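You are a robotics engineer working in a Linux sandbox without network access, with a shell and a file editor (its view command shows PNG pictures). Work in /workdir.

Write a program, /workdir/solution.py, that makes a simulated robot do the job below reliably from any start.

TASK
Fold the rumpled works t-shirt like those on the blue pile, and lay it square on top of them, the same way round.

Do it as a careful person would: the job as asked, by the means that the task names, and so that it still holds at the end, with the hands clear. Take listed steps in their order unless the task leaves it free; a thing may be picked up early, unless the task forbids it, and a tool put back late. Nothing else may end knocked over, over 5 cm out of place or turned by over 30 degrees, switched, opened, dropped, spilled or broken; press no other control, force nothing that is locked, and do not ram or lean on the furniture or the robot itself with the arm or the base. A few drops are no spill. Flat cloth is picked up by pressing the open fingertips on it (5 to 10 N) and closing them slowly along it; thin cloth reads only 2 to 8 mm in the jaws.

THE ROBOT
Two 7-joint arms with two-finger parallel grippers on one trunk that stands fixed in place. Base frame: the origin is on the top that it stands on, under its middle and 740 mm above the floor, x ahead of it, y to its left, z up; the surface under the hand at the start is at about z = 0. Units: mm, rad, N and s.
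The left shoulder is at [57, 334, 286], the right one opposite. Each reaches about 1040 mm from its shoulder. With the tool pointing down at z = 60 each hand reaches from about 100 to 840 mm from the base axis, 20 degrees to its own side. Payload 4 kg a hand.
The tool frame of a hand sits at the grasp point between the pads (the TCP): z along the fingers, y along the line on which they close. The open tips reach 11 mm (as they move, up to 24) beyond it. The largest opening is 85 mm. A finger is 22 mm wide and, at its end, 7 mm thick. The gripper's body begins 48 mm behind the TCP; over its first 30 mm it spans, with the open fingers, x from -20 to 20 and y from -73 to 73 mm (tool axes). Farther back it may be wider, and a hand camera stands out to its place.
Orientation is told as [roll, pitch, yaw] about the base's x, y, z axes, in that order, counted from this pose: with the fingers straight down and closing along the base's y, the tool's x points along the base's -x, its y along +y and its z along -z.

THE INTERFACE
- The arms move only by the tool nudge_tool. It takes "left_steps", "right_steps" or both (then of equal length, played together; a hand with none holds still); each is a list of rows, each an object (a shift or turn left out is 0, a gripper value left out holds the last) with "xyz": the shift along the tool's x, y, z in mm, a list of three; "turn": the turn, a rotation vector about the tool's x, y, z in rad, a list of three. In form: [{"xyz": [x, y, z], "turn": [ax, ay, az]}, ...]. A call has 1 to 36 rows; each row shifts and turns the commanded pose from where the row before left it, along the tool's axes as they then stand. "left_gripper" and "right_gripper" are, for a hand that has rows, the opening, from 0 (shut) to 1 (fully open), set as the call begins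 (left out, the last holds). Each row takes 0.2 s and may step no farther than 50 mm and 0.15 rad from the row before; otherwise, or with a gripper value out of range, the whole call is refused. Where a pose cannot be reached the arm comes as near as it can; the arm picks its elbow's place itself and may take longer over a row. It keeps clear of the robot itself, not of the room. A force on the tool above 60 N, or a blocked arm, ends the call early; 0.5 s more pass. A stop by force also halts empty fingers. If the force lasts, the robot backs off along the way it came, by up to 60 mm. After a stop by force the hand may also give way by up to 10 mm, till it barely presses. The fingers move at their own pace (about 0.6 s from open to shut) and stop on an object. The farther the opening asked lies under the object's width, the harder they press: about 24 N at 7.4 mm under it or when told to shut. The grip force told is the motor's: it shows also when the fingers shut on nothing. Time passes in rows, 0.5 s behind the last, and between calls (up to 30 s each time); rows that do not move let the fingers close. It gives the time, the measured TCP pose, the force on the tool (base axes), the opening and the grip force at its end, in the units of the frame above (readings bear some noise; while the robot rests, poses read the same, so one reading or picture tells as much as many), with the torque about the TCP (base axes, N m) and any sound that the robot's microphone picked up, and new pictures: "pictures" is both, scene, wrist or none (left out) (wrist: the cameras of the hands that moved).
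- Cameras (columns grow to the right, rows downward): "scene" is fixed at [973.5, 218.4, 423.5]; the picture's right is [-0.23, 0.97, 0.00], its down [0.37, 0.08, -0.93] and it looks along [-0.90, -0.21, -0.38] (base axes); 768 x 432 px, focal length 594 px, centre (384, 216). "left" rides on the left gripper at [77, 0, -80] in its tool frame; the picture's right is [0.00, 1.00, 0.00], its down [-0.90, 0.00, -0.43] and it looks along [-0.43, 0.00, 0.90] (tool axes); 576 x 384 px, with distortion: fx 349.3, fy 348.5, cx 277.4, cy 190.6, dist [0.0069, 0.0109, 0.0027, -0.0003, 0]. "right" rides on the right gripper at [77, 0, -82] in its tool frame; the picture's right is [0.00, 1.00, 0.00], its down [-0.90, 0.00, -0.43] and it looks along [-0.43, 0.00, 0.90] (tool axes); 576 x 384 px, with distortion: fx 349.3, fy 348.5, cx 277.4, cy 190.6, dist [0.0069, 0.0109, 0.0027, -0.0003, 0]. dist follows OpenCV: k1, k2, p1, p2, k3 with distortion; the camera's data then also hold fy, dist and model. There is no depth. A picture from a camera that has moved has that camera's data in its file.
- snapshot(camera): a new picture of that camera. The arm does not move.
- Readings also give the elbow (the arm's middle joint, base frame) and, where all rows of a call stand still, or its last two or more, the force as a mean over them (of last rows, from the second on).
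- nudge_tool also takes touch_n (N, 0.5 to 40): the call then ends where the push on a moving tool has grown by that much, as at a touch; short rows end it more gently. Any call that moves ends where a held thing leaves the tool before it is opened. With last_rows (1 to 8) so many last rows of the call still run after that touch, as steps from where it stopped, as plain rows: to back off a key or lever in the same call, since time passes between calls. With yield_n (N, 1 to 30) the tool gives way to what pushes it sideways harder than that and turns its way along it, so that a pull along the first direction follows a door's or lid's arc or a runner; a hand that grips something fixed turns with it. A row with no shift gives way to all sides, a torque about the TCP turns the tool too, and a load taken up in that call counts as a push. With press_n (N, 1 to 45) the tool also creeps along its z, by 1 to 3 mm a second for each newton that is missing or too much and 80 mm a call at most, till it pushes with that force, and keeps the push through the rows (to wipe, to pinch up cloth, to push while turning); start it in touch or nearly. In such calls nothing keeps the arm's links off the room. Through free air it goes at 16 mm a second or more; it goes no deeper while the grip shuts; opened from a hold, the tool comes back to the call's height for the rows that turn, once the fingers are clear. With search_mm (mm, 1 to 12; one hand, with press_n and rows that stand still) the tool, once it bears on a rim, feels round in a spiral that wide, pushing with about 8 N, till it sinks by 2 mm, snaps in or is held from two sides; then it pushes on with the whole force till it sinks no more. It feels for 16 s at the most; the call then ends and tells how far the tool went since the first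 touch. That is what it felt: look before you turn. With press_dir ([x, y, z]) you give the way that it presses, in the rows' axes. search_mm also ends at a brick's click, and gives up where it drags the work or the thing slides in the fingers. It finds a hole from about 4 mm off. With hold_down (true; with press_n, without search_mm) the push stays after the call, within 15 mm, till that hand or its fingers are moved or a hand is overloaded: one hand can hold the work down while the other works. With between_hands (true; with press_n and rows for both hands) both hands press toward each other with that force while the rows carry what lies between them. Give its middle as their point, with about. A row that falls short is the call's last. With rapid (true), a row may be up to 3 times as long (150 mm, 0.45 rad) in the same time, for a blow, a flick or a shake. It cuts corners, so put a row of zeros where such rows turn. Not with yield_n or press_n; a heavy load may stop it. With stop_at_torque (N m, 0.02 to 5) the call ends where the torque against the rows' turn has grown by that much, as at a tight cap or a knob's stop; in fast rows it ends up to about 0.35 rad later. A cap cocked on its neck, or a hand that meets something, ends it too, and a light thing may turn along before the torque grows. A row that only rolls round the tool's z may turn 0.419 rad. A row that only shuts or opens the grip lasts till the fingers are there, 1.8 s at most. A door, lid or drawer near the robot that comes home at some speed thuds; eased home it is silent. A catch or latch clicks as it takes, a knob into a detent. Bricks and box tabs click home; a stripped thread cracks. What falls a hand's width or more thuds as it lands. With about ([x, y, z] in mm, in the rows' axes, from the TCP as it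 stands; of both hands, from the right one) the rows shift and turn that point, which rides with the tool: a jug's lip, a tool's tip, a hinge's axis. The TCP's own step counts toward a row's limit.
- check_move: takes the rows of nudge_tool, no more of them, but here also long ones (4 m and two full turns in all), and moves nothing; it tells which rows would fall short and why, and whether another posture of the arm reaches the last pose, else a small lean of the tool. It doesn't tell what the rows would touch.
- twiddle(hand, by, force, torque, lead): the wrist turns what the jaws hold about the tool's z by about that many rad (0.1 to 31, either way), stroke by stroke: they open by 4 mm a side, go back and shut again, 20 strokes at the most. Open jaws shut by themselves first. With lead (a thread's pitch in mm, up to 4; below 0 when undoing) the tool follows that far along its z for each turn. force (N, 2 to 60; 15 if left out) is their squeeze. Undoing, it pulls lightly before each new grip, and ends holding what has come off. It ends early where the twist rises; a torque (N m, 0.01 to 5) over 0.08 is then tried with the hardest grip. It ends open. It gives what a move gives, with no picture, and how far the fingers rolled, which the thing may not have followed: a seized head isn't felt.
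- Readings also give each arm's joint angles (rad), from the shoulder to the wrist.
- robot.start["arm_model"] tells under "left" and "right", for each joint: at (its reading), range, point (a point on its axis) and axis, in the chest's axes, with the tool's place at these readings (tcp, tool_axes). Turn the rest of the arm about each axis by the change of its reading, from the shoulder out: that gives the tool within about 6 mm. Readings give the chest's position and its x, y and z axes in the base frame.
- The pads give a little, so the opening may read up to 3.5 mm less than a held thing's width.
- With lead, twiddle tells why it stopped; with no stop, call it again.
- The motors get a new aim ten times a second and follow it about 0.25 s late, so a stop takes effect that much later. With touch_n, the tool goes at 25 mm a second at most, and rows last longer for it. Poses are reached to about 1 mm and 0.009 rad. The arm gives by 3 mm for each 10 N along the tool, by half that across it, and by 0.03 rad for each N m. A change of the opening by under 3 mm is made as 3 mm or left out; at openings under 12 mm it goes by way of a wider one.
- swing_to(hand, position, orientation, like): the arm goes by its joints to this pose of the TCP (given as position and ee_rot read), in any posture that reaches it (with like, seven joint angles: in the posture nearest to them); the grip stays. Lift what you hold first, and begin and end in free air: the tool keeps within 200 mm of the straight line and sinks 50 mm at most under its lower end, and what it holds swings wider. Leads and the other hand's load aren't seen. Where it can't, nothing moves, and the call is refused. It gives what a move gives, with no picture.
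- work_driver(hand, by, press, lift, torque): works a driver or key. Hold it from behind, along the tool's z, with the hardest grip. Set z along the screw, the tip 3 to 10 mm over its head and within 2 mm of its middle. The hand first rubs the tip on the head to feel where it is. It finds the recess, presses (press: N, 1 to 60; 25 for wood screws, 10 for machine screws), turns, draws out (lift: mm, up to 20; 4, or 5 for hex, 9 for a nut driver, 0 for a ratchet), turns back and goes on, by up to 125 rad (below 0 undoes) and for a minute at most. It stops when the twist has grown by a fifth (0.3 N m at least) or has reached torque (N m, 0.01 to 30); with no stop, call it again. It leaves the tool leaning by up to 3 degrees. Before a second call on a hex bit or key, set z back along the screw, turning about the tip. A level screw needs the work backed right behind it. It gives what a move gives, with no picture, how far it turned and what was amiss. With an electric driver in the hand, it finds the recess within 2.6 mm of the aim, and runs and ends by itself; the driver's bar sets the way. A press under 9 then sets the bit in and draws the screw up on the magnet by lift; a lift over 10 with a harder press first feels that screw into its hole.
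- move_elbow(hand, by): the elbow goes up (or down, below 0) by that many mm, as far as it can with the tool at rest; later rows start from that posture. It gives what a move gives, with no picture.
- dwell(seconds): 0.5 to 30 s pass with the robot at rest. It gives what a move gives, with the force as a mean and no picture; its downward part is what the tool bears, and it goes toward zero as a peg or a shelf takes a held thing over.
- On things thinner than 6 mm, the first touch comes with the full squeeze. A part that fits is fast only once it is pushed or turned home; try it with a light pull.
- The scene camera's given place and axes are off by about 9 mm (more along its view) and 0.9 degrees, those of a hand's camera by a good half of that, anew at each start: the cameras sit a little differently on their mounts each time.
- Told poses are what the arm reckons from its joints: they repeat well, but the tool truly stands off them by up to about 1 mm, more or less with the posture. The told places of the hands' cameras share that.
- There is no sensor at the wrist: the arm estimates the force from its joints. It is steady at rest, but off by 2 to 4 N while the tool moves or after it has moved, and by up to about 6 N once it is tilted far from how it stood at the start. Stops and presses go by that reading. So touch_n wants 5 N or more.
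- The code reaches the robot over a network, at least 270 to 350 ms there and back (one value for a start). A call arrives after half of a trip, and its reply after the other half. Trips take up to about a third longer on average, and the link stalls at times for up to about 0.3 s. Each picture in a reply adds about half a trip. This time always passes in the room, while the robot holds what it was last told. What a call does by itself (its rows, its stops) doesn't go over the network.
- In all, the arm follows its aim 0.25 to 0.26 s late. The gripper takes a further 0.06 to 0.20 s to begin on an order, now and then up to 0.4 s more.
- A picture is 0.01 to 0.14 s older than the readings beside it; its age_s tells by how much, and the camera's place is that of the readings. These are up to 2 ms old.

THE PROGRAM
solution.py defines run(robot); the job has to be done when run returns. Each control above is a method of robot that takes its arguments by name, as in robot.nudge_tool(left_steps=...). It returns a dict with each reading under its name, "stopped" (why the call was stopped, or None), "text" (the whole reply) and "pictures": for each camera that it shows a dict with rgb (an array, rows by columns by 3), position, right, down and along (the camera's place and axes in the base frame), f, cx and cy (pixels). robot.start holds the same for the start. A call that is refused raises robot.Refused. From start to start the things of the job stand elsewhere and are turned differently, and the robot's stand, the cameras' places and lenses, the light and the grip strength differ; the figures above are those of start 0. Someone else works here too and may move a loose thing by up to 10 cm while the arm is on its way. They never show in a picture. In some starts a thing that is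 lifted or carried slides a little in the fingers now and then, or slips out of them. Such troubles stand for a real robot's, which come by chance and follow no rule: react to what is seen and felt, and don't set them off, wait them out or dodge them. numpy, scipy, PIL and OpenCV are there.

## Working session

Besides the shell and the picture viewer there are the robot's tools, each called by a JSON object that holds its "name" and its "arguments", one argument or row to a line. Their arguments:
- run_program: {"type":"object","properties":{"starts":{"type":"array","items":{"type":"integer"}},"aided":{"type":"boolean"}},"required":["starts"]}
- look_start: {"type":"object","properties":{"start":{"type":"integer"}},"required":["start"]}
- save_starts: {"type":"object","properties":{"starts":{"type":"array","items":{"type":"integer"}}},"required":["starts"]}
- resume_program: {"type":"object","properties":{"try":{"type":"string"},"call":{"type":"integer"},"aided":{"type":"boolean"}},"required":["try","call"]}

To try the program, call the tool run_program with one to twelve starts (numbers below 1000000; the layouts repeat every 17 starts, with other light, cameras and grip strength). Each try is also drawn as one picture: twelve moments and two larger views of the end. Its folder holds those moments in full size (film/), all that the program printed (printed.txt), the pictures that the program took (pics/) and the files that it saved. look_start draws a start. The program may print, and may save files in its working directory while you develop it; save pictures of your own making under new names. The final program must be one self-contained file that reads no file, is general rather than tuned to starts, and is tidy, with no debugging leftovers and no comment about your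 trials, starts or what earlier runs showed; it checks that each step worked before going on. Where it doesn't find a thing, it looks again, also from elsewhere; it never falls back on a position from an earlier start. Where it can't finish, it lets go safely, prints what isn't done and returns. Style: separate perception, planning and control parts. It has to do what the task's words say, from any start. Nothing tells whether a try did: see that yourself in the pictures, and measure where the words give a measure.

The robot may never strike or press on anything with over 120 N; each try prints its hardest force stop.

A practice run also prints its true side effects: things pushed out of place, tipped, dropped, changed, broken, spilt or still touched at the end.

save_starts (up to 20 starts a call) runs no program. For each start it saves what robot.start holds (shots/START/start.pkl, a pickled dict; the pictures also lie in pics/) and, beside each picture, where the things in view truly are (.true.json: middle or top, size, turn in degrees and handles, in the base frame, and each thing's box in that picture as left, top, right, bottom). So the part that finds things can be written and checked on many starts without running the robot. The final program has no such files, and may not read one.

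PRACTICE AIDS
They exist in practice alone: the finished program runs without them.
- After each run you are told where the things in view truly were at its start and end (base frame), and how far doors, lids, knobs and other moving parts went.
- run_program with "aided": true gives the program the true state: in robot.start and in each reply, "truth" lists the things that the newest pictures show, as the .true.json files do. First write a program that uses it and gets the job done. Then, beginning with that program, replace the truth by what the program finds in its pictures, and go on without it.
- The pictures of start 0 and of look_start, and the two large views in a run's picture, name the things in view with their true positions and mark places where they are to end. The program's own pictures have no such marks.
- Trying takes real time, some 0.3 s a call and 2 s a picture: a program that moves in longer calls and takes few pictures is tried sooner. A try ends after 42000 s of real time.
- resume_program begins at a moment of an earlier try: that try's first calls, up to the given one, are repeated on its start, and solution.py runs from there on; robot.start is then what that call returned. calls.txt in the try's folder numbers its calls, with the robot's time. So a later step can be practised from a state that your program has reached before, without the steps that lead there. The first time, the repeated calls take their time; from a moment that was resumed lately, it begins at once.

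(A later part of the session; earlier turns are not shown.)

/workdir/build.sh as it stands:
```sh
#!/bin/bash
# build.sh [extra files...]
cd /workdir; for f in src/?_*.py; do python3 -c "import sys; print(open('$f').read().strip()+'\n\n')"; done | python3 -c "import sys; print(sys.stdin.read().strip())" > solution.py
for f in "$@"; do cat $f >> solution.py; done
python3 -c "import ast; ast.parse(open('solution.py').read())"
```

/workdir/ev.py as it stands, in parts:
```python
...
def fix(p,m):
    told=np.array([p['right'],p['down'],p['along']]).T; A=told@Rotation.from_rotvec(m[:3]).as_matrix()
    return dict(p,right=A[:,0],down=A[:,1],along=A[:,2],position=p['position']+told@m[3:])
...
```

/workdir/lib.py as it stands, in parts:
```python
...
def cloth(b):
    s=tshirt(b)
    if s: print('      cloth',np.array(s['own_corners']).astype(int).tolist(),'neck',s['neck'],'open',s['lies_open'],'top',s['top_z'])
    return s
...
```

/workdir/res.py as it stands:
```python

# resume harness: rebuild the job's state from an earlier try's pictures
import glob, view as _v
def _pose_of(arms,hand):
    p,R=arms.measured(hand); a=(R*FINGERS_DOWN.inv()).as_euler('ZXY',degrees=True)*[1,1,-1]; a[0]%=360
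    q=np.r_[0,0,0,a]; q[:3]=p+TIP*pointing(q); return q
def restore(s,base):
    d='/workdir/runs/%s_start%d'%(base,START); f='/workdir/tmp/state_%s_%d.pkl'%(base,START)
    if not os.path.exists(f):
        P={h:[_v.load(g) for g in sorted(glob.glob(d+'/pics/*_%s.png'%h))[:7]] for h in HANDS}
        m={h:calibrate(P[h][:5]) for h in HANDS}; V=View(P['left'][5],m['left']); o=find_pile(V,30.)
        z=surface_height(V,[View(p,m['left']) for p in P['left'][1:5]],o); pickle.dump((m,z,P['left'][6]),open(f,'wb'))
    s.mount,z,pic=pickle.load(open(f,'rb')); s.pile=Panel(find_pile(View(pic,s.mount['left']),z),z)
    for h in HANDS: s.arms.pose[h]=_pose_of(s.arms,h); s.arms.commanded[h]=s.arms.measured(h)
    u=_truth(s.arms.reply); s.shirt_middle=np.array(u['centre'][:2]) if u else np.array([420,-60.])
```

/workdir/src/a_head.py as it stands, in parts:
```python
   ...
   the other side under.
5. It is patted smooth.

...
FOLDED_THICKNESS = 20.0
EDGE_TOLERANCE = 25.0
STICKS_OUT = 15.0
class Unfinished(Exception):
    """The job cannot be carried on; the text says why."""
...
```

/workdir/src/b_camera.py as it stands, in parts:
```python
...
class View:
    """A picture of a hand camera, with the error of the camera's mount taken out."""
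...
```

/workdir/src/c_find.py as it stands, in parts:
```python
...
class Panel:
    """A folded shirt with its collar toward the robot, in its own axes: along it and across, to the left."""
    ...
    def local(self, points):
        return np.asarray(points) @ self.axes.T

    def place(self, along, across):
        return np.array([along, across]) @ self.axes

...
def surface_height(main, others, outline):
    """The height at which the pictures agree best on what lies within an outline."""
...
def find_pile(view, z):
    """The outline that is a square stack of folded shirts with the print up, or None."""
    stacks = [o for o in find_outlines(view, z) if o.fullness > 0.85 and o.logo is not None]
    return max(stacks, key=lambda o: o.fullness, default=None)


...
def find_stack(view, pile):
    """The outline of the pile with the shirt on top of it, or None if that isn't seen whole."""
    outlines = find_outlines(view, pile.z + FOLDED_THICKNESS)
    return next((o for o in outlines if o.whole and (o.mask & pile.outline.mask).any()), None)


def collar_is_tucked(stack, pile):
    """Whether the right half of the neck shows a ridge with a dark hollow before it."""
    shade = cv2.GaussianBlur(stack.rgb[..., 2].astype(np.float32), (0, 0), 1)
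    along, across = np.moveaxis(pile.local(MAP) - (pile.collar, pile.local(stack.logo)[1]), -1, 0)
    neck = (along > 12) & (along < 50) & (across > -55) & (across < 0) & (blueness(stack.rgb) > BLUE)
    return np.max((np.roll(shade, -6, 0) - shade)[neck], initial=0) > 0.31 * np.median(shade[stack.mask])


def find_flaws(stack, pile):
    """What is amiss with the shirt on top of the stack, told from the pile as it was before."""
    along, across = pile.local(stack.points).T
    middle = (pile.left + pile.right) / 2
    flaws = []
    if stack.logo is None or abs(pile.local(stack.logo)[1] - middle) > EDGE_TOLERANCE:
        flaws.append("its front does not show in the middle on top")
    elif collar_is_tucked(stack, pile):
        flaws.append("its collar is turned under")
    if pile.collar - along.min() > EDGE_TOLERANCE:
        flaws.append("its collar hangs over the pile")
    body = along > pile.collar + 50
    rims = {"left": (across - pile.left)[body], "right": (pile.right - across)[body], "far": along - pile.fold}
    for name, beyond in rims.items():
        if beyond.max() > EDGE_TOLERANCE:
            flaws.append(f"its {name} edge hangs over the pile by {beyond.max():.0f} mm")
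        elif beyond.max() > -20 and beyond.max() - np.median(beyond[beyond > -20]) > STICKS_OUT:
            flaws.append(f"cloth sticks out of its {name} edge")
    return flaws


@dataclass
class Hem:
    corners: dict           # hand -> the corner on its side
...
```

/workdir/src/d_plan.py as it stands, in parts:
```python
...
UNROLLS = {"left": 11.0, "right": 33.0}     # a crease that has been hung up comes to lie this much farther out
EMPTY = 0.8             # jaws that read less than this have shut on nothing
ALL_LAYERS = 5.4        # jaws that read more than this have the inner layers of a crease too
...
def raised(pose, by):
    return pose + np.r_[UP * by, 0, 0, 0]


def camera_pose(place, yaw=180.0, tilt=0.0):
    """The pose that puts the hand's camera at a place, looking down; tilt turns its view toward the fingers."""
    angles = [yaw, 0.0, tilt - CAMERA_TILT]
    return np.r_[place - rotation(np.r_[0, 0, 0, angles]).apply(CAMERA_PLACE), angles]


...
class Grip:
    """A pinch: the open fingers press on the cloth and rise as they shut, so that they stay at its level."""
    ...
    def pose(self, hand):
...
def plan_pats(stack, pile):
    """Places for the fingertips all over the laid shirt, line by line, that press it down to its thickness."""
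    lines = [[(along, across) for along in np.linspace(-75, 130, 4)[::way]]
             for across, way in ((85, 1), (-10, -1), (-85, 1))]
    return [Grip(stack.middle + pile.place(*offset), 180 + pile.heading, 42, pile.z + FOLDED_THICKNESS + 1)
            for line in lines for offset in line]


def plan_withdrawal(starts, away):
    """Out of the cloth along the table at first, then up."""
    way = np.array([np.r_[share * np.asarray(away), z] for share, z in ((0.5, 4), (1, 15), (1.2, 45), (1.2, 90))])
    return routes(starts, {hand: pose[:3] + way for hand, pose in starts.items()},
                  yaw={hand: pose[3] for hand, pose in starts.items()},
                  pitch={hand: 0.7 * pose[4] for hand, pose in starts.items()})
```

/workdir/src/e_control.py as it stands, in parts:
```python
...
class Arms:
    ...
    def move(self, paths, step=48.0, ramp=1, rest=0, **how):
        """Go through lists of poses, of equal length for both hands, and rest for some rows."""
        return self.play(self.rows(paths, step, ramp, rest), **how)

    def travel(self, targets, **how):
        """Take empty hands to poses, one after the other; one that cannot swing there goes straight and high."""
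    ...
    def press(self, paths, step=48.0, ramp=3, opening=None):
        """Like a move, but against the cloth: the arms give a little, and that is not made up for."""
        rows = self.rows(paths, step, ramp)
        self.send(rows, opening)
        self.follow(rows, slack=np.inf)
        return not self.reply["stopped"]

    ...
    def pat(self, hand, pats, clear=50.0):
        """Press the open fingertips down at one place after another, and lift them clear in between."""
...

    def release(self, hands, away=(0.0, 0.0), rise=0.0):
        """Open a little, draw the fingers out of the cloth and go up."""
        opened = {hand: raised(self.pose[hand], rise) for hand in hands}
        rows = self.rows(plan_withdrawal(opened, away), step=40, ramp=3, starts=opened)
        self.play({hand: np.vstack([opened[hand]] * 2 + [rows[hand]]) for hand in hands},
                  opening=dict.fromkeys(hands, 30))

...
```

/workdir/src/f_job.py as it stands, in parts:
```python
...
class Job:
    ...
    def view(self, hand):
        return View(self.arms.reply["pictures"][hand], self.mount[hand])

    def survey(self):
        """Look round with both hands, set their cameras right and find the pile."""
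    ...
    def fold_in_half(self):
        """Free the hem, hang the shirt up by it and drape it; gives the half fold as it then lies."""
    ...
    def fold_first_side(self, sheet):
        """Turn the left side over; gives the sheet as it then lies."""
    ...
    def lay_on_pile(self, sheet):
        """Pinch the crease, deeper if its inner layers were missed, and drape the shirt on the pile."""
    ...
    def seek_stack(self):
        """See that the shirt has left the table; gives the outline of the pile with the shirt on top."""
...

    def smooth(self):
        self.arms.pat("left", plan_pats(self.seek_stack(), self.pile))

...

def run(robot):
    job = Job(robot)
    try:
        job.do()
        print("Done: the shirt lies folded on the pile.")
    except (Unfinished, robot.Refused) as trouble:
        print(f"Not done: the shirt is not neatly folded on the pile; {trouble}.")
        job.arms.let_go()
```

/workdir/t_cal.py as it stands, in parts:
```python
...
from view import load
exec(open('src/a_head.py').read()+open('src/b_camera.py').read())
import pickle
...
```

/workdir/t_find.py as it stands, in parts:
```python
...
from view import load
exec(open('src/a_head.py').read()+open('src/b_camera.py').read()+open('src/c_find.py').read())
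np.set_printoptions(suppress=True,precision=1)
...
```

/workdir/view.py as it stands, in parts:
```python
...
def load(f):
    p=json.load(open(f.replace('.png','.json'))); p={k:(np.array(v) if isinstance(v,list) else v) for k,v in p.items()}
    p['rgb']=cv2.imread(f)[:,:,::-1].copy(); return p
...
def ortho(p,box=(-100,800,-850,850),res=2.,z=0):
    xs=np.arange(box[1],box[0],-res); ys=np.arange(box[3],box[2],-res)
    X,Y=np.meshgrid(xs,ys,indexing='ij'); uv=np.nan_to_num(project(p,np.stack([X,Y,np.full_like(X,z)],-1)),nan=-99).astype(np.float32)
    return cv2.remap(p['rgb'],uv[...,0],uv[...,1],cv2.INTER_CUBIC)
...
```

View /workdir/tmp/m.png

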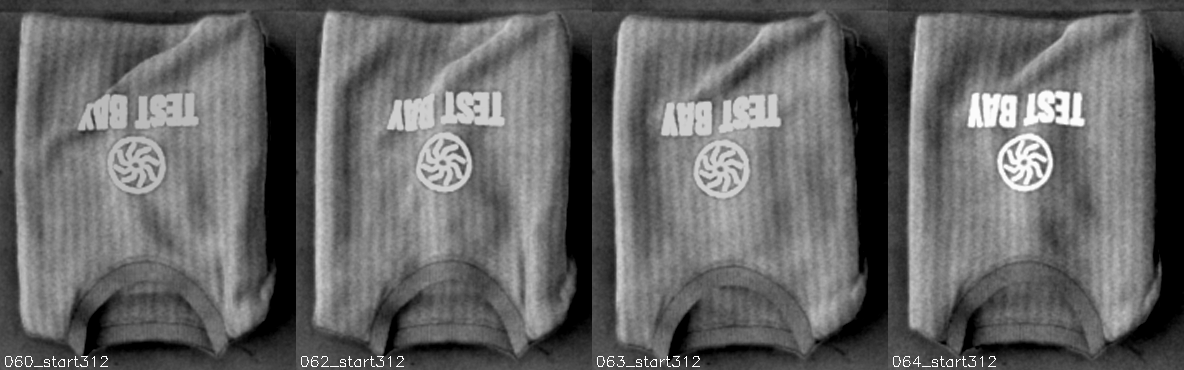

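```bash
cd /workdir && python3 - <<'E'
import cv2,numpy as np,glob
d='runs/064_start312/pics/'
rows=[]
for n in (81,85,89,93):
    s=cv2.resize(cv2.imread(d+'%03d_scene.png'%n),(569,320)); l=cv2.resize(cv2.imread(d+'%03d_left.png'%(n+1)),(480,320)); r=cv2.resize(cv2.imread(d+'%03d_right.png'%(n+2)),(480,320))
    rows.append(np.hstack([s,l,r]))
cv2.imwrite('tmp/m.png',np.clip(np.vstack(rows)*1.15,0,255).astype(np.uint8))
E
```

```text
(no output)
```

View /workdir/tmp/m.png

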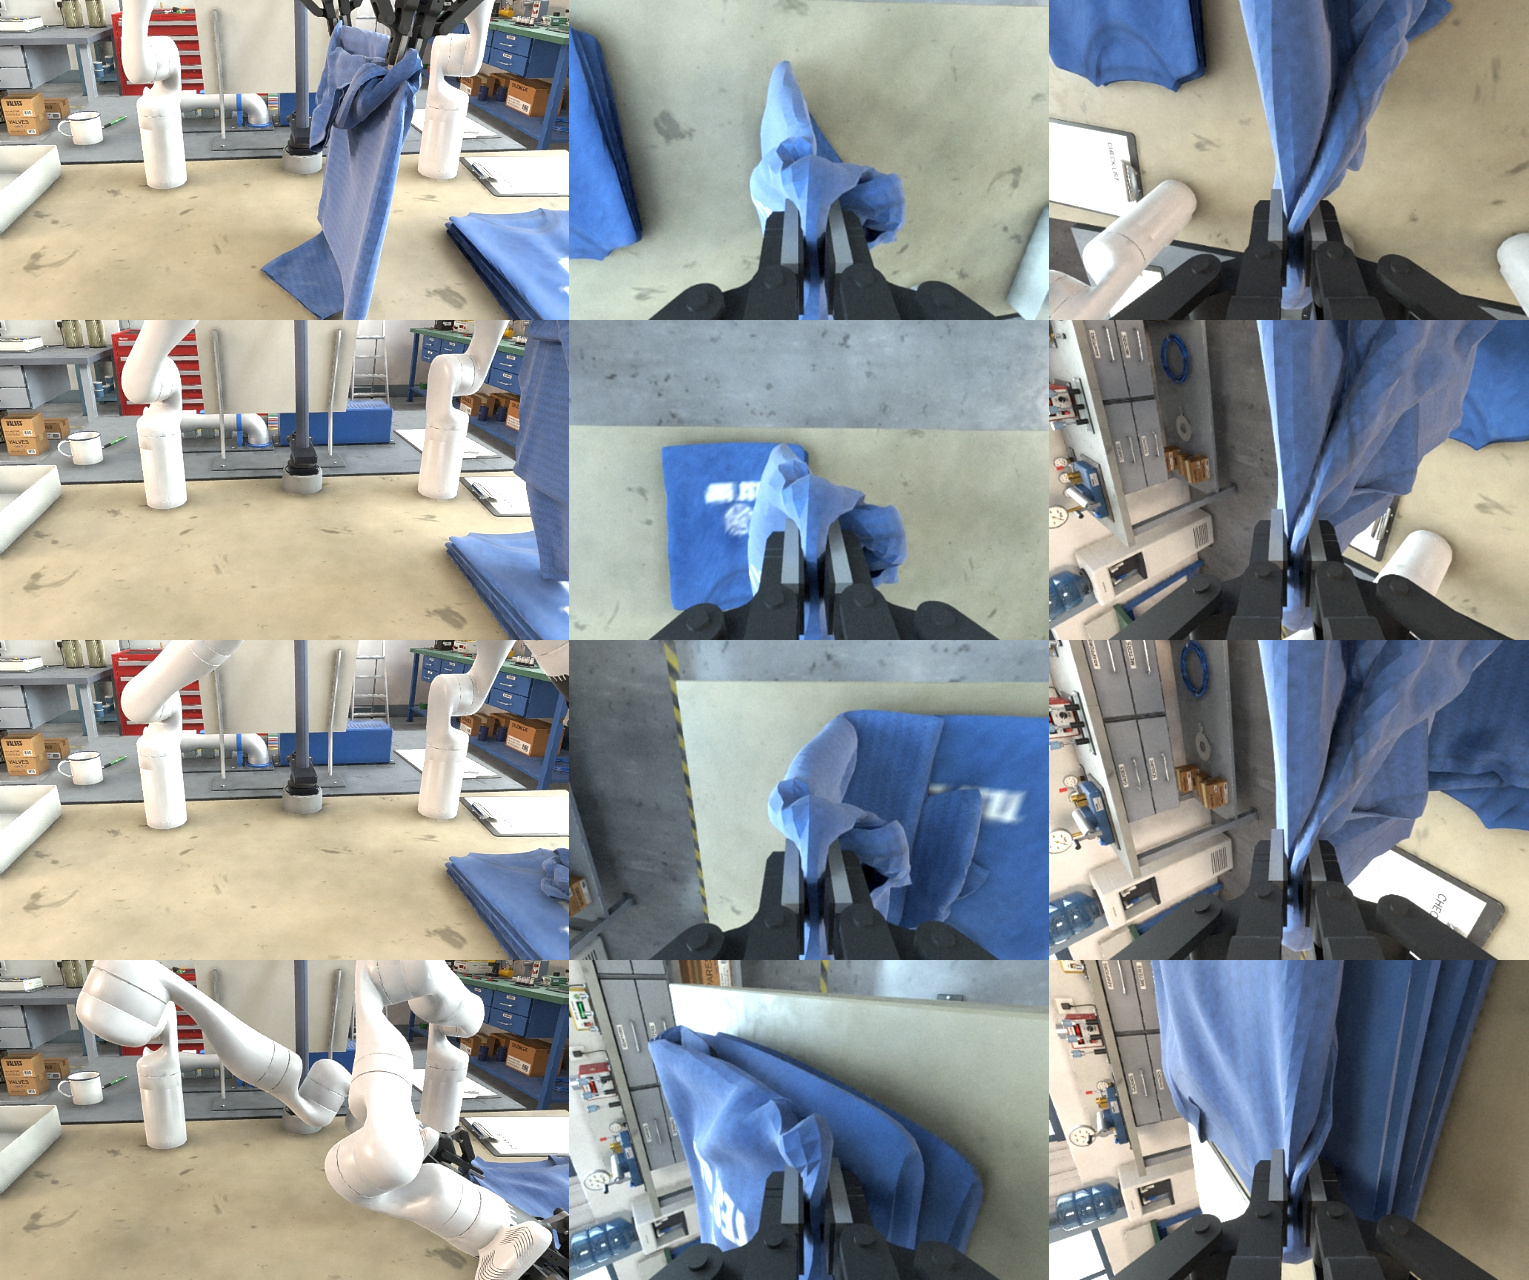

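```bash
cd /workdir && python3 - <<'E'
import cv2,numpy as np,glob
ims=[]
for d in ['059_start410','059_start416','059_start312','059_start418','062_start312','061_start309']:
    f=sorted(glob.glob('runs/%s/pics/*_right.png'%d))[-1]; im=cv2.imread(f)[110:290,90:470]; im=cv2.resize(im,None,fx=2,fy=2,interpolation=cv2.INTER_CUBIC)
    im=np.clip(im*1.35,0,255).astype(np.uint8); cv2.putText(im,d,(3,350),0,0.6,(0,0,255),1); ims.append(im)
cv2.imwrite('tmp/m.png',np.vstack([np.hstack(ims[i:i+2]) for i in range(0,6,2)]))
E
```

```text
(no output)
```

View /workdir/tmp/m.png

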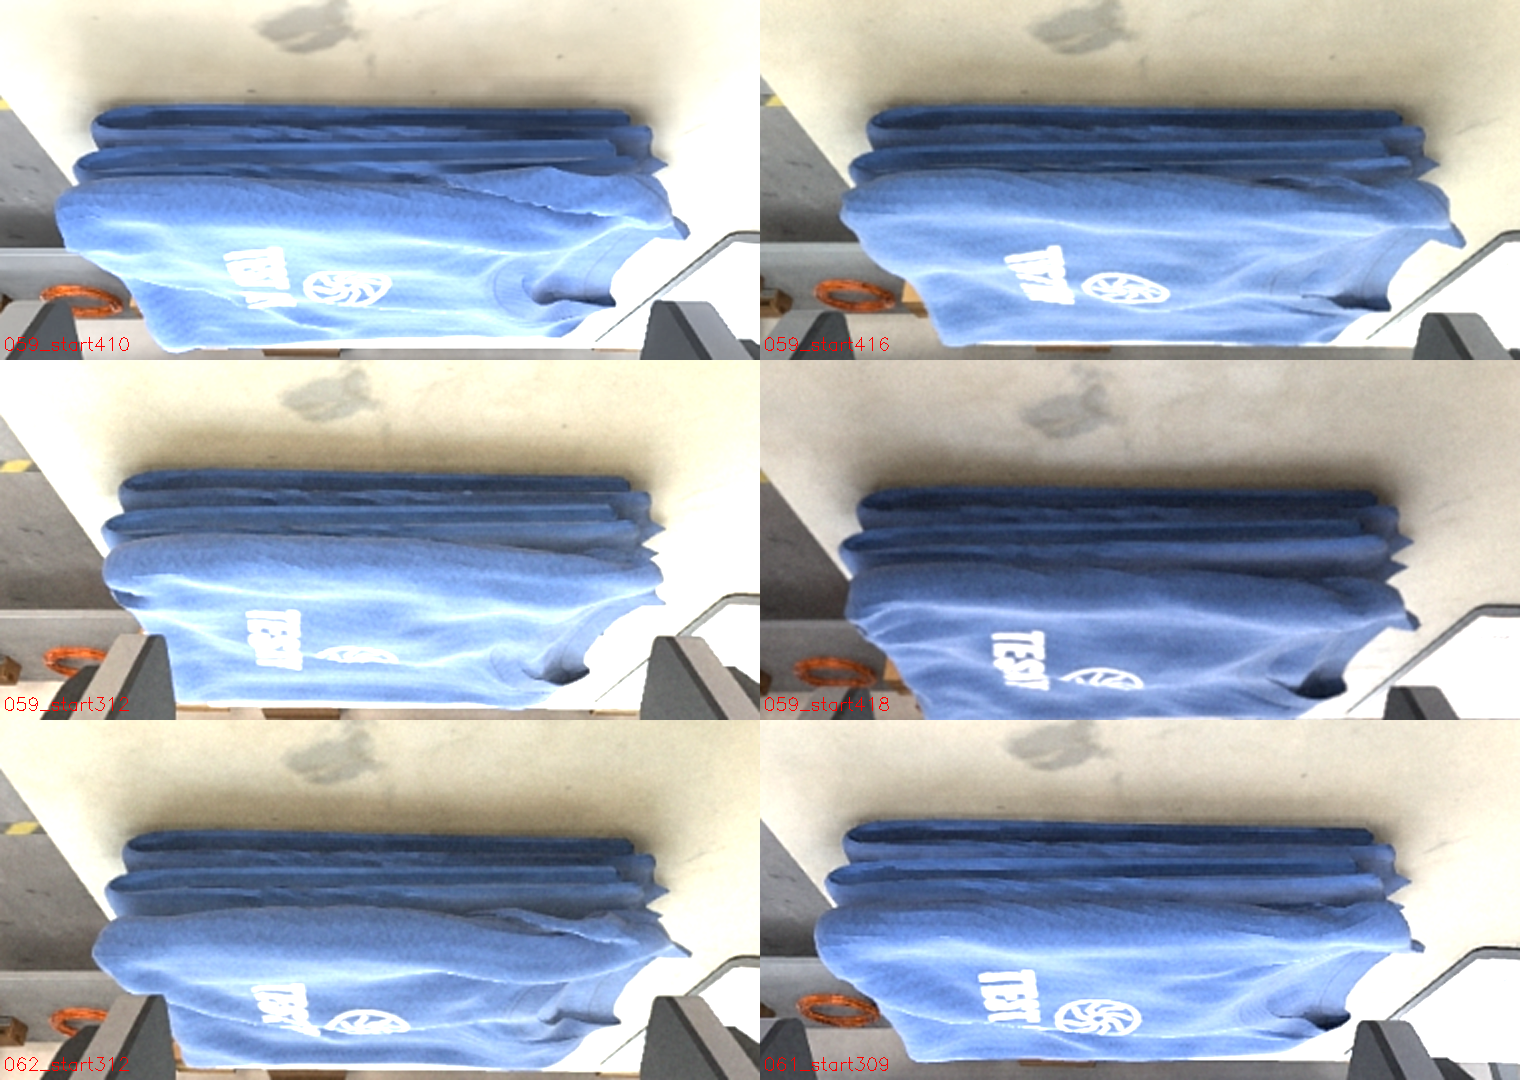

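```bash
cd /workdir && python3 - <<'E'
import re
def sub(p,old,new):
    s=open(p).read(); assert old in s,(p,old); open(p,'w').write(s.replace(old,new))
sub('src/a_head.py','5. It is patted smooth.','5. It is patted smooth, and what sticks out of its edges is tucked in.')
s=open('src/c_find.py').read()
a=s.index('def find_flaws'); b=s.index('@dataclass\nclass Hem')
s=s[:a]+'''class Rim:
    """The outline of the stack along one edge of the pile as it was before; outward is in the pile's axes."""

    def __init__(self, stack, pile, outward, edge):
        points = pile.local(stack.points)
        beyond = points @ outward - edge
        close = (beyond > -20) & (points[:, 0] > pile.collar + 50)
        self.outward = pile.place(*outward)
        self.points, self.beyond = stack.points[close], beyond[close]
        self.line = float(np.median(self.beyond)) if close.any() else 0.0

    def bulges(self, least):
        """Which of its points stick out by more than so much, the farthest first and a finger's width apart."""
        found = []
        for i in np.argsort(-self.beyond):
            apart = all(np.linalg.norm(self.points[i] - self.points[j]) > 24 for j in found)
            if apart and self.beyond[i] - self.line > least:
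                found.append(i)
        return found


def find_rims(stack, pile):
    edges = {"left": ((0, 1), pile.left), "right": ((0, -1), -pile.right), "far": ((1, 0), pile.fold)}
    return {name: Rim(stack, pile, *edge) for name, edge in edges.items()}


def find_flaws(stack, pile):
    """What is amiss with the shirt on top of the stack, told from the pile as it was before."""
    flaws = []
    if stack.logo is None or abs(pile.local(stack.logo)[1] - (pile.left + pile.right) / 2) > EDGE_TOLERANCE:
        flaws.append("its front does not show in the middle on top")
    elif collar_is_tucked(stack, pile):
        flaws.append("its collar is turned under")
    if pile.collar - pile.local(stack.points)[:, 0].min() > EDGE_TOLERANCE:
        flaws.append("its collar hangs over the pile")
    for name, rim in find_rims(stack, pile).items():
        if np.any(rim.beyond > EDGE_TOLERANCE):
            flaws.append(f"its {name} edge hangs over the pile by {rim.beyond.max():.0f} mm")
        elif rim.bulges(STICKS_OUT):
            flaws.append(f"cloth sticks out of its {name} edge")
    return flaws


'''+s[b:]
open('src/c_find.py','w').write(s)
sub('src/d_plan.py','def plan_withdrawal','''def plan_tucks(rims, pile):
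    """Ways for the shut fingers of the left hand: down beside each bulge, in till flush with its edge, and back up."""
    ways = []
    for rim in rims.values():
        half_finger = np.abs(pile.local(rim.outward)) @ FINGERTIPS / 2
        for i in rim.bulges(BULGE)[:4]:
            flush = rim.beyond[i] - max(rim.line, 0) + 3
            outside, inside = (Grip(rim.points[i] + rim.outward * (half_finger + by), 180 + pile.heading, 0,
                                    pile.z - 3).pose("left") for by in (10, -flush))
            ways.append([raised(outside, 75), outside, inside, inside, outside, raised(outside, 75)])
    return ways


def plan_withdrawal''')
sub('src/d_plan.py','EMPTY = 0.8 ','FINGERTIPS = (22.0, 14.0)                   # shut: across and along the line on which they close\nBULGE = 8.0             # what sticks out of an edge by more than this is tucked in\nEMPTY = 0.8 ')
sub('src/e_control.py','    def release(self','''    def tuck(self, hand, ways):
        """Push with the shut fingers along one way after another; each begins and ends above the cloth."""
        self.travel({hand: ways[0][0]}, opening={hand: 0})
        for way in ways:
            if not self.press({hand: way}, step=20):
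                break
        self.move({hand: [raised(self.pose[hand], 50)]}, ramp=3)

    def release(self''')
s=open('src/f_job.py').read()
a=s.index('    def smooth'); b=s.index('def run(')
s=s[:a]+'''    def neaten(self):
        """Pat the shirt down and tuck in what sticks out; gives the stack as it then lies."""
        self.arms.pat("left", plan_pats(self.seek_stack(), self.pile))
        stack = self.seek_stack()
        for _ in range(2):
            ways = plan_tucks(find_rims(stack, self.pile), self.pile)
            if ways:
                self.arms.tuck("left", ways)
                stack = self.seek_stack()
        return stack

    def do(self):
        self.survey()
        self.lay_on_pile(self.fold_first_side(self.fold_in_half()))
        flaws = find_flaws(self.neaten(), self.pile)
        if flaws:
            raise Unfinished("the shirt lies on the pile, but " + ", and ".join(flaws))


'''+s[b:]
open('src/f_job.py','w').write(s)
E
cat > var.py <<'E'

VARIANTS={}
def side_look(s):
    m=s.pile.outline.middle
    s.arms.travel({'right':camera_pose(np.array([m[0],m[1]-480,230.]),90,60)},opening={'right':85},pictures=True)
_neat0=Job.neaten
def _neat(s):
    st=_neat0(s); side_look(s); return st
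Job.neaten=_neat
_fr=find_rims
def find_rims(stack,pile):
    R=_fr(stack,pile)
    print('      rims',*['%s line %+.1f max %+.1f bulges %s;'%(n,r.line,r.beyond.max(),[(pile.local(r.points[i])-(pile.collar,pile.right)).astype(int).tolist() for i in r.bulges(BULGE)]) for n,r in R.items()])
    return R
E
cat > x13.py <<'E'

def _do(s):
    restore(s,'059'); s.shirt_middle=np.array([420,-60.]); stack=s.seek_stack(); side_look(s)
    for _ in range(2):
        ways = plan_tucks(find_rims(stack, s.pile), s.pile)
        if ways:
            s.arms.tuck("left", ways); stack = s.seek_stack(); side_look(s)
    print(find_flaws(stack,s.pile))
Job.do=_do
E
./build.sh && cat > t_tuck.py <<'E'
import sys,glob,pickle,numpy as np,view,os
from ev import S
for d in sum([sorted(glob.glob('runs/%s*'%a)) for a in sys.argv[1:]],[]):
    M=pickle.load(open('tmp/cal_%s.pkl'%d[5:],'rb')); P=[view.load(f) for f in sorted(glob.glob(d+'/pics/*_left.png'))]; L=[p for p in P if p['position'][2]>600]
    V=S.View(L[1],M['left']); z=S.surface_height(V,[S.View(p,M['left']) for p in P[1:5]],S.find_pile(V,30.))
    pile=S.Panel(S.find_pile(S.View(L[2],M['left']),z),z); st=S.find_stack(S.View(L[-1],M['left']),pile); R=S.find_rims(st,pile)
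    print(d[5:],*['%s line %+.1f max %+.1f %s;'%(n,r.line,r.beyond.max(),[(pile.local(r.points[i])-(pile.collar,pile.right)).astype(int).tolist() for i in r.bulges(S.BULGE)]) for n,r in R.items()],S.find_flaws(st,pile))
    for w in S.plan_tucks(R,pile): print('    ',np.round(w[1]).tolist(),np.round(w[2]).tolist())
E
python3 t_tuck.py 059; grep -n "" runs/058_start416/calls.txt | tail -6; tail -8 runs/059_start312/log.txt | cut -c1-120;  tail -12 runs/059_start410/log.txt | cut -c1-120
```

```text
059_start309 left line -0.4 max +2.1 []; right line -5.3 max -2.1 []; far line -2.6 max +7.5 [[363, 31]]; []
     [683.0, 268.0, 16.0, 181.0, 0.0, 0.0] [663.0, 268.0, 16.0, 181.0, 0.0, 0.0]
059_start312 left line +4.5 max +9.0 []; right line -1.9 max +4.1 []; far line -1.2 max +14.7 [[376, 263], [374, 239], [374, 213]]; ['cloth sticks out of its far edge']
     [691.0, 500.0, 10.0, 181.0, 0.0, 0.0] [663.0, 500.0, 10.0, 181.0, 0.0, 0.0]
     [689.0, 476.0, 10.0, 181.0, 0.0, 0.0] [664.0, 476.0, 10.0, 181.0, 0.0, 0.0]
     [689.0, 450.0, 10.0, 181.0, 0.0, 0.0] [664.0, 450.0, 10.0, 181.0, 0.0, 0.0]
059_start409 left line +2.9 max +5.5 []; right line -0.5 max +1.9 []; far line -7.1 max -3.7 []; []
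059_start410 left line -5.0 max -3.7 []; right line -4.9 max +6.6 [[74, -6]]; far line +4.3 max +13.5 [[370, 263]]; []
     [374.0, 261.0, 13.0, 181.0, 0.0, 0.0] [374.0, 281.0, 13.0, 181.0, 0.0, 0.0]
     [687.0, 552.0, 13.0, 181.0, 0.0, 0.0] [665.0, 552.0, 13.0, 181.0, 0.0, 0.0]
059_start416 left line +7.9 max +10.0 []; right line +1.5 max +5.7 []; far line -1.1 max +7.4 [[367, 261]]; []
     [683.0, 548.0, 13.0, 181.0, 0.0, 0.0] [663.0, 548.0, 13.0, 181.0, 0.0, 0.0]
059_start418 left line +5.5 max +7.8 []; right line -6.6 max -3.9 []; far line -2.4 max +11.5 [[370, 263], [366, 239]]; []
     [687.0, 650.0, 13.0, 181.0, 0.0, 0.0] [663.0, 650.0, 13.0, 181.0, 0.0, 0.0]
     [683.0, 626.0, 13.0, 181.0, 0.0, 0.0] [663.0, 626.0, 13.0, 181.0, 0.0, 0.0]
81:81 229.8 s nudge_tool
82:82 231.7 s nudge_tool
83:83 232.7 s swing_to
84:84 236.1 s swing_to
85:85 237.8 s nudge_tool
86:86 239.2 s nudge_tool
88 inspect.seek_stack.travel[0] t=271.0 09:01:27  | l [343, 374, 564] F0 w41.6 | r [290, -141, 564] F-2 w85.1
89 inspect.seek_stack.travel.move.play[2] t=272.7 09:01:32  | l [343, 375, 564] F0 w85.1 | r [290, -141, 564] F-2 w85.1
      cloth [[364, 375, 47], [354, 440, 41], [485, 343, 40], [433, 402, 45]] neck [315.0, 395.0, 41.0] top 72.0 c [499.0
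90 travel[0] t=277.2 09:01:42  | l [343, 375, 564] F0 w85.1 | r [483, 3, 207] F0 w85.1
91 travel.move.play[2] t=278.4 09:01:46  | l [343, 375, 564] F0 w85.1 | r [483, 4, 207] F0 w85.1
      cloth [[364, 375, 47], [354, 440, 41], [485, 343, 40], [433, 402, 45]] neck [315.0, 395.0, 41.0] top 72.0 c [499.0
Not done: the shirt is not neatly folded on the pile; the shirt lies on the pile, but cloth sticks out of its far edge.
92 move.play[1] t=279.8 09:01:49  | l [343, 375, 564] F0 w85.1 | r [482, 4, 232] F-1 w85.1
85 smooth.pat.press[6] t=259.3 08:58:13  | l [479, 339, 74] F5 w42.9 | r [284, -127, 564] F0 w85.1
86 smooth.pat.press[6] t=261.3 08:59:05  | l [548, 340, 73] F2 w42.9 | r [284, -127, 564] F0 w85.1
87 smooth.pat.press[6] t=263.3 08:59:51  | l [616, 341, 73] F2 w42.9 | r [284, -127, 564] F0 w85.1
88 smooth.pat.move.play[5] t=265.1 09:00:42  | l [616, 341, 173] F0 w42.6 | r [284, -127, 564] F0 w85.1
89 inspect.seek_stack.travel[0] t=266.3 09:00:45  | l [615, 341, 172] F0 w42.6 | r [284, -127, 564] F0 w85.1
90 inspect.seek_stack.travel[0] t=269.7 09:00:52  | l [343, 425, 564] F0 w42.6 | r [284, -127, 564] F0 w85.1
91 inspect.seek_stack.travel.move.play[2] t=271.5 09:00:59  | l [343, 425, 564] F0 w84.7 | r [284, -127, 564] F0 w85.1
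      cloth [[385, 451, 43], [361, 467, 41], [467, 367, 40], [425, 453, 44]] neck [304.0, 415.0, 41.0] top 76.0 c [498.0
92 travel[0] t=276.1 09:01:08  | l [343, 425, 564] F0 w84.7 | r [482, 54, 206] F0 w85.1
93 travel.move.play[2] t=277.4 09:01:12  | l [343, 425, 564] F0 w84.7 | r [482, 54, 207] F0 w85.1
      cloth [[385, 451, 43], [361, 467, 41], [467, 367, 40], [425, 453, 44]] neck [304.0, 415.0, 41.0] top 76.0 c [498.0
Done: the shirt lies folded on the pile.
```

```bash
cd /workdir && ./build.sh dev.py var.py res.py x13.py
```

```text
(no output)
```

{"name": "resume_program", "arguments": {
  "try": "058_start416",
  "call": 86,
  "aided": true
}}

```text
start 416: the program ran to its end; ended at 334 s after 28 calls; force stops 0; side effects: none; picture: runs/065_start416/film.png
truly, at the start (base frame, mm): works t-shirt middle [492.0, -51.0, 12.0], its own corners (two of the hem, then the upper outer ends) [[408.0, 153.0, 2.0], [459.0, -342.0, 2.0], [542.0, -60.0, 34.0], [639.0, -34.0, 28.0]], the middle of its top edge [292.0, 17.0, 2.0], 36% lying open; folded works t-shirt middle [477.0, 424.0, 29.0], turned 91.0 degrees; folded works t-shirt middle [459.0, 419.0, 9.0], turned 89.0 degrees
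truly, at the end (base frame, mm): works t-shirt middle [497.0, 419.0, 50.0], its own corners (two of the hem, then the upper outer ends) [[387.0, 440.0, 41.0], [343.0, 486.0, 41.0], [467.0, 404.0, 40.0], [457.0, 423.0, 45.0]], the middle of its top edge [307.0, 431.0, 41.0], 29% lying open; folded works t-shirt middle [476.0, 424.0, 29.0], turned 91.0 degrees; folded works t-shirt middle [459.0, 419.0, 9.0], turned 89.0 degrees
Done: the shirt lies folded on the pile.
```

```bash
cd /workdir && grep -E "rims|tuck|\[\]|sticks" runs/065*/log.txt | cut -c1-230; cat > t_tk.py <<'E'
# t_tk.py BASE RUN: the stack before and after each round of tucks, from above and from the side
import sys,glob,pickle,cv2,numpy as np,view,lib
from ev import S,fix
out=[]
for d in sum([sorted(glob.glob('runs/%s*'%a)) for a in sys.argv[2:]],[]):
    k=int(d.split('start')[1]); lay=k%17; M,z,pic=pickle.load(open('tmp/state_%s_%d.pkl'%(sys.argv[1],k),'rb'))
    pile=S.Panel(S.find_pile(S.View(pic,M['left']),z),z)
    L=[p for p in map(view.load,sorted(glob.glob(d+'/pics/*_left.png'))) if p['position'][2]>600][-3:]
    R=[p for p in map(view.load,sorted(glob.glob(d+'/pics/*_right.png'))) if p['position'][2]<260][-3:]
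    E,PY=lib.EDGE[lay],lib.PILEY[lay]; box=(E-410,E+10,PY-180,PY+180); res=0.8; cols=[]
    for p,r in zip(L,R[-len(L):]):
        im=view.ortho(fix(p,M['left']),box,res,45); g=min(1.6,190/np.median(im[150:350,120:330,2])); im=np.clip(im*g,0,255).astype(np.uint8)
        c=np.array([pile.place(x,y) for x,y in ((pile.collar,pile.left),(pile.fold,pile.left),(pile.fold,pile.right),(pile.collar,pile.right))])
        cv2.polylines(im,[np.c_[(box[3]-c[:,1])/res,(box[1]-c[:,0])/res].round().astype(np.int32)],True,(255,0,0),1); cv2.putText(im,d[5:],(3,im.shape[0]-4),0,0.45,(255,0,0),1)
        sd=cv2.resize(r['rgb'][130:270,100:470][::-1,::-1],(im.shape[1],170),interpolation=cv2.INTER_CUBIC)
        cols.append(np.vstack([im,np.clip(sd*1.2,0,255).astype(np.uint8)]))
    while len(cols)<3: cols.append(cols[0]*0)
    out.append(np.hstack(cols))
cv2.imwrite('tmp/m.png',np.vstack(out)[:,:,::-1])
E
python3 t_tk.py 059 065; cp tmp/m.png tmp/keep_065.png
```

```text
      rims left line +2.1 max +3.4 bulges []; right line +3.9 max +20.5 bulges [[342, -20], [316, -20], [292, -17], [268, -13]]; far line +1.2 max +9.4 bulges [[369, 261]];
      rims left line +2.2 max +3.9 bulges []; right line +2.8 max +12.6 bulges [[346, -12], [320, -12]]; far line +2.3 max +9.4 bulges [];
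      rims left line +2.5 max +4.5 bulges []; right line +2.3 max +11.9 bulges [[306, -11], [338, -10]]; far line +2.4 max +9.4 bulges [];
[]
```

View /workdir/tmp/m.png

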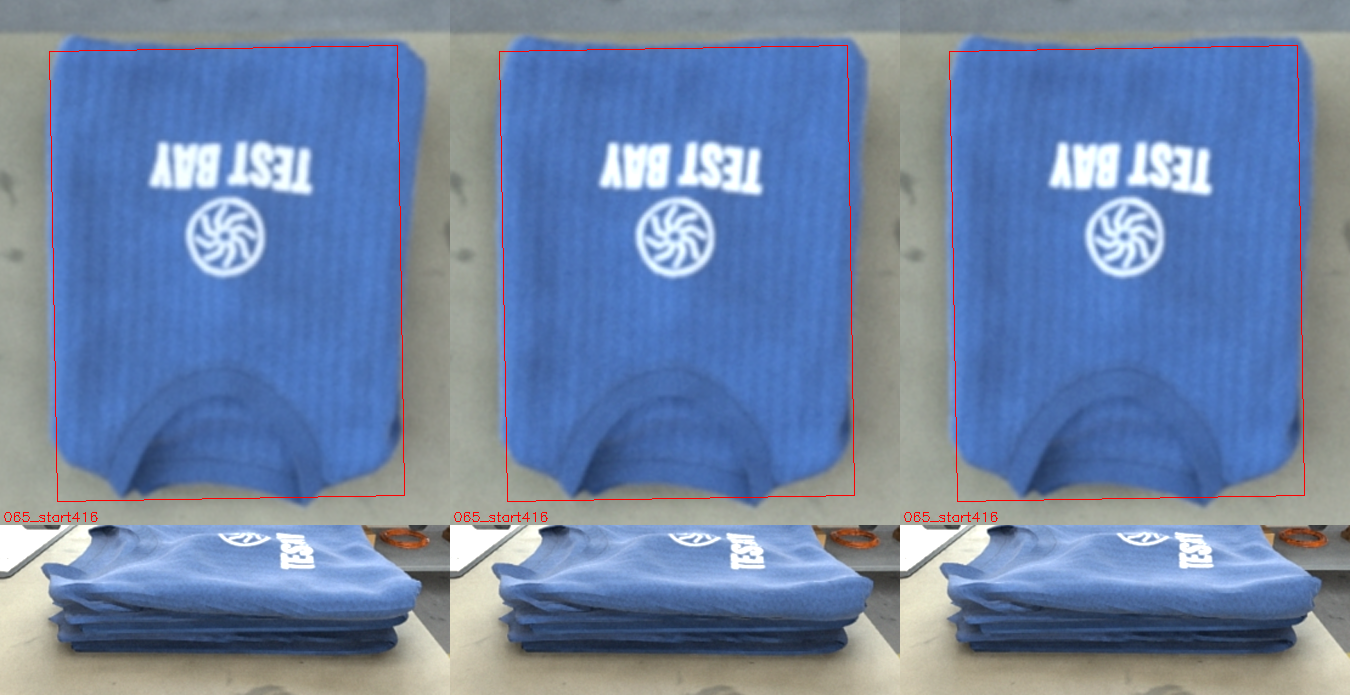

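```bash
cd /workdir && python3 - <<'E'
s=open('src/d_plan.py').read()
a=s.index('def plan_tucks'); b=s.index('def plan_withdrawal')
s=s[:a]+'''def plan_tucks(rims, pile):
    """Ways for the shut fingers of the left hand: down beside each bulge, in just over the pile, and back up."""
    level = FOLDED_THICKNESS * np.ceil(pile.z / FOLDED_THICKNESS) + 1       # a whole number of shirts
    ways = []
    for rim in rims.values():
        half_finger = np.abs(pile.local(rim.outward)) @ FINGERTIPS / 2
        for i in rim.bulges(BULGE)[:4]:
            outside, inside = (Grip(rim.points[i] + rim.outward * (half_finger + by), 180 + pile.heading, 0, level)
                               .pose("left") for by in (10, rim.line - rim.beyond[i] - SPRINGS_BACK))
            ways.append([raised(outside, 60), outside, inside, outside, raised(outside, 60)])
    return ways


'''+s[b:]
s=s.replace('EMPTY = 0.8 ','SPRINGS_BACK = 9.0      # an edge that has been pushed in comes out again by this much\nEMPTY = 0.8 ',1)
open('src/d_plan.py','w').write(s)
E
./build.sh dev.py var.py res.py x13.py
```

```text
(no output)
```

{"name": "resume_program", "arguments": {
  "try": "058_start416",
  "call": 86,
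  "aided": true
}}

```text
start 416: the program ran to its end; ended at 321 s after 27 calls; force stops 0; side effects: none; picture: runs/066_start416/film.png
truly, at the start (base frame, mm): works t-shirt middle [492.0, -51.0, 12.0], its own corners (two of the hem, then the upper outer ends) [[408.0, 153.0, 2.0], [459.0, -342.0, 2.0], [542.0, -60.0, 34.0], [639.0, -34.0, 28.0]], the middle of its top edge [292.0, 17.0, 2.0], 36% lying open; folded works t-shirt middle [477.0, 424.0, 29.0], turned 91.0 degrees; folded works t-shirt middle [459.0, 419.0, 9.0], turned 89.0 degrees
truly, at the end (base frame, mm): works t-shirt middle [497.0, 420.0, 50.0], its own corners (two of the hem, then the upper outer ends) [[387.0, 440.0, 41.0], [343.0, 486.0, 41.0], [467.0, 404.0, 40.0], [457.0, 423.0, 45.0]], the middle of its top edge [307.0, 431.0, 41.0], 29% lying open; folded works t-shirt middle [476.0, 424.0, 29.0], turned 91.0 degrees; folded works t-shirt middle [459.0, 419.0, 9.0], turned 89.0 degrees
Done: the shirt lies folded on the pile.
```

{"name": "resume_program", "arguments": {
  "try": "059_start410",
  "call": 91,
  "aided": true
}}

```text
start 410: the program ran to its end; ended at 353 s after 24 calls; force stops 0; side effects: none; picture: runs/067_start410/film.png
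truly, at the start (base frame, mm): works t-shirt middle [434.0, -26.0, 12.0], its own corners (two of the hem, then the upper outer ends) [[326.0, 166.0, 2.0], [437.0, -319.0, 2.0], [486.0, -29.0, 34.0], [579.0, 8.0, 28.0]], the middle of its top edge [227.0, 16.0, 2.0], 37% lying open; folded works t-shirt middle [477.0, 424.0, 29.0], turned 91.0 degrees; folded works t-shirt middle [459.0, 419.0, 9.0], turned 89.0 degrees
truly, at the end (base frame, mm): works t-shirt middle [498.0, 419.0, 50.0], its own corners (two of the hem, then the upper outer ends) [[385.0, 451.0, 43.0], [361.0, 467.0, 41.0], [467.0, 367.0, 40.0], [425.0, 453.0, 44.0]], the middle of its top edge [304.0, 415.0, 41.0], 28% lying open; folded works t-shirt middle [477.0, 424.0, 29.0], turned 91.0 degrees; folded works t-shirt middle [459.0, 419.0, 9.0], turned 89.0 degrees
Done: the shirt lies folded on the pile.
```

```bash
cd /workdir && grep -h -E "rims|tuck|\[\]|sticks" runs/066*/log.txt runs/067*/log.txt | cut -c1-230; python3 t_tk.py 059 066 067; cp tmp/m.png tmp/keep_066.png
```

```text
      rims left line +2.0 max +3.3 bulges []; right line +3.9 max +20.5 bulges [[342, -20], [316, -20], [292, -17], [268, -13]]; far line +1.2 max +11.4 bulges [[371, 257]];
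      rims left line +2.0 max +3.3 bulges []; right line +1.9 max +8.6 bulges []; far line +2.4 max +11.4 bulges [[371, 257]];
      rims left line +2.2 max +3.9 bulges []; right line +1.9 max +8.6 bulges []; far line +2.4 max +9.4 bulges [];
[]
      rims left line -5.1 max -3.9 bulges []; right line -4.8 max +6.6 bulges [[74, -6]]; far line +4.3 max +13.5 bulges [[370, 261]];
      rims left line -4.9 max -2.2 bulges []; right line -5.5 max -2.8 bulges []; far line +4.3 max +13.5 bulges [[370, 261]];
      rims left line -5.0 max -3.7 bulges []; right line -5.4 max -2.8 bulges []; far line +4.3 max +13.5 bulges [[370, 261]];
[]
```

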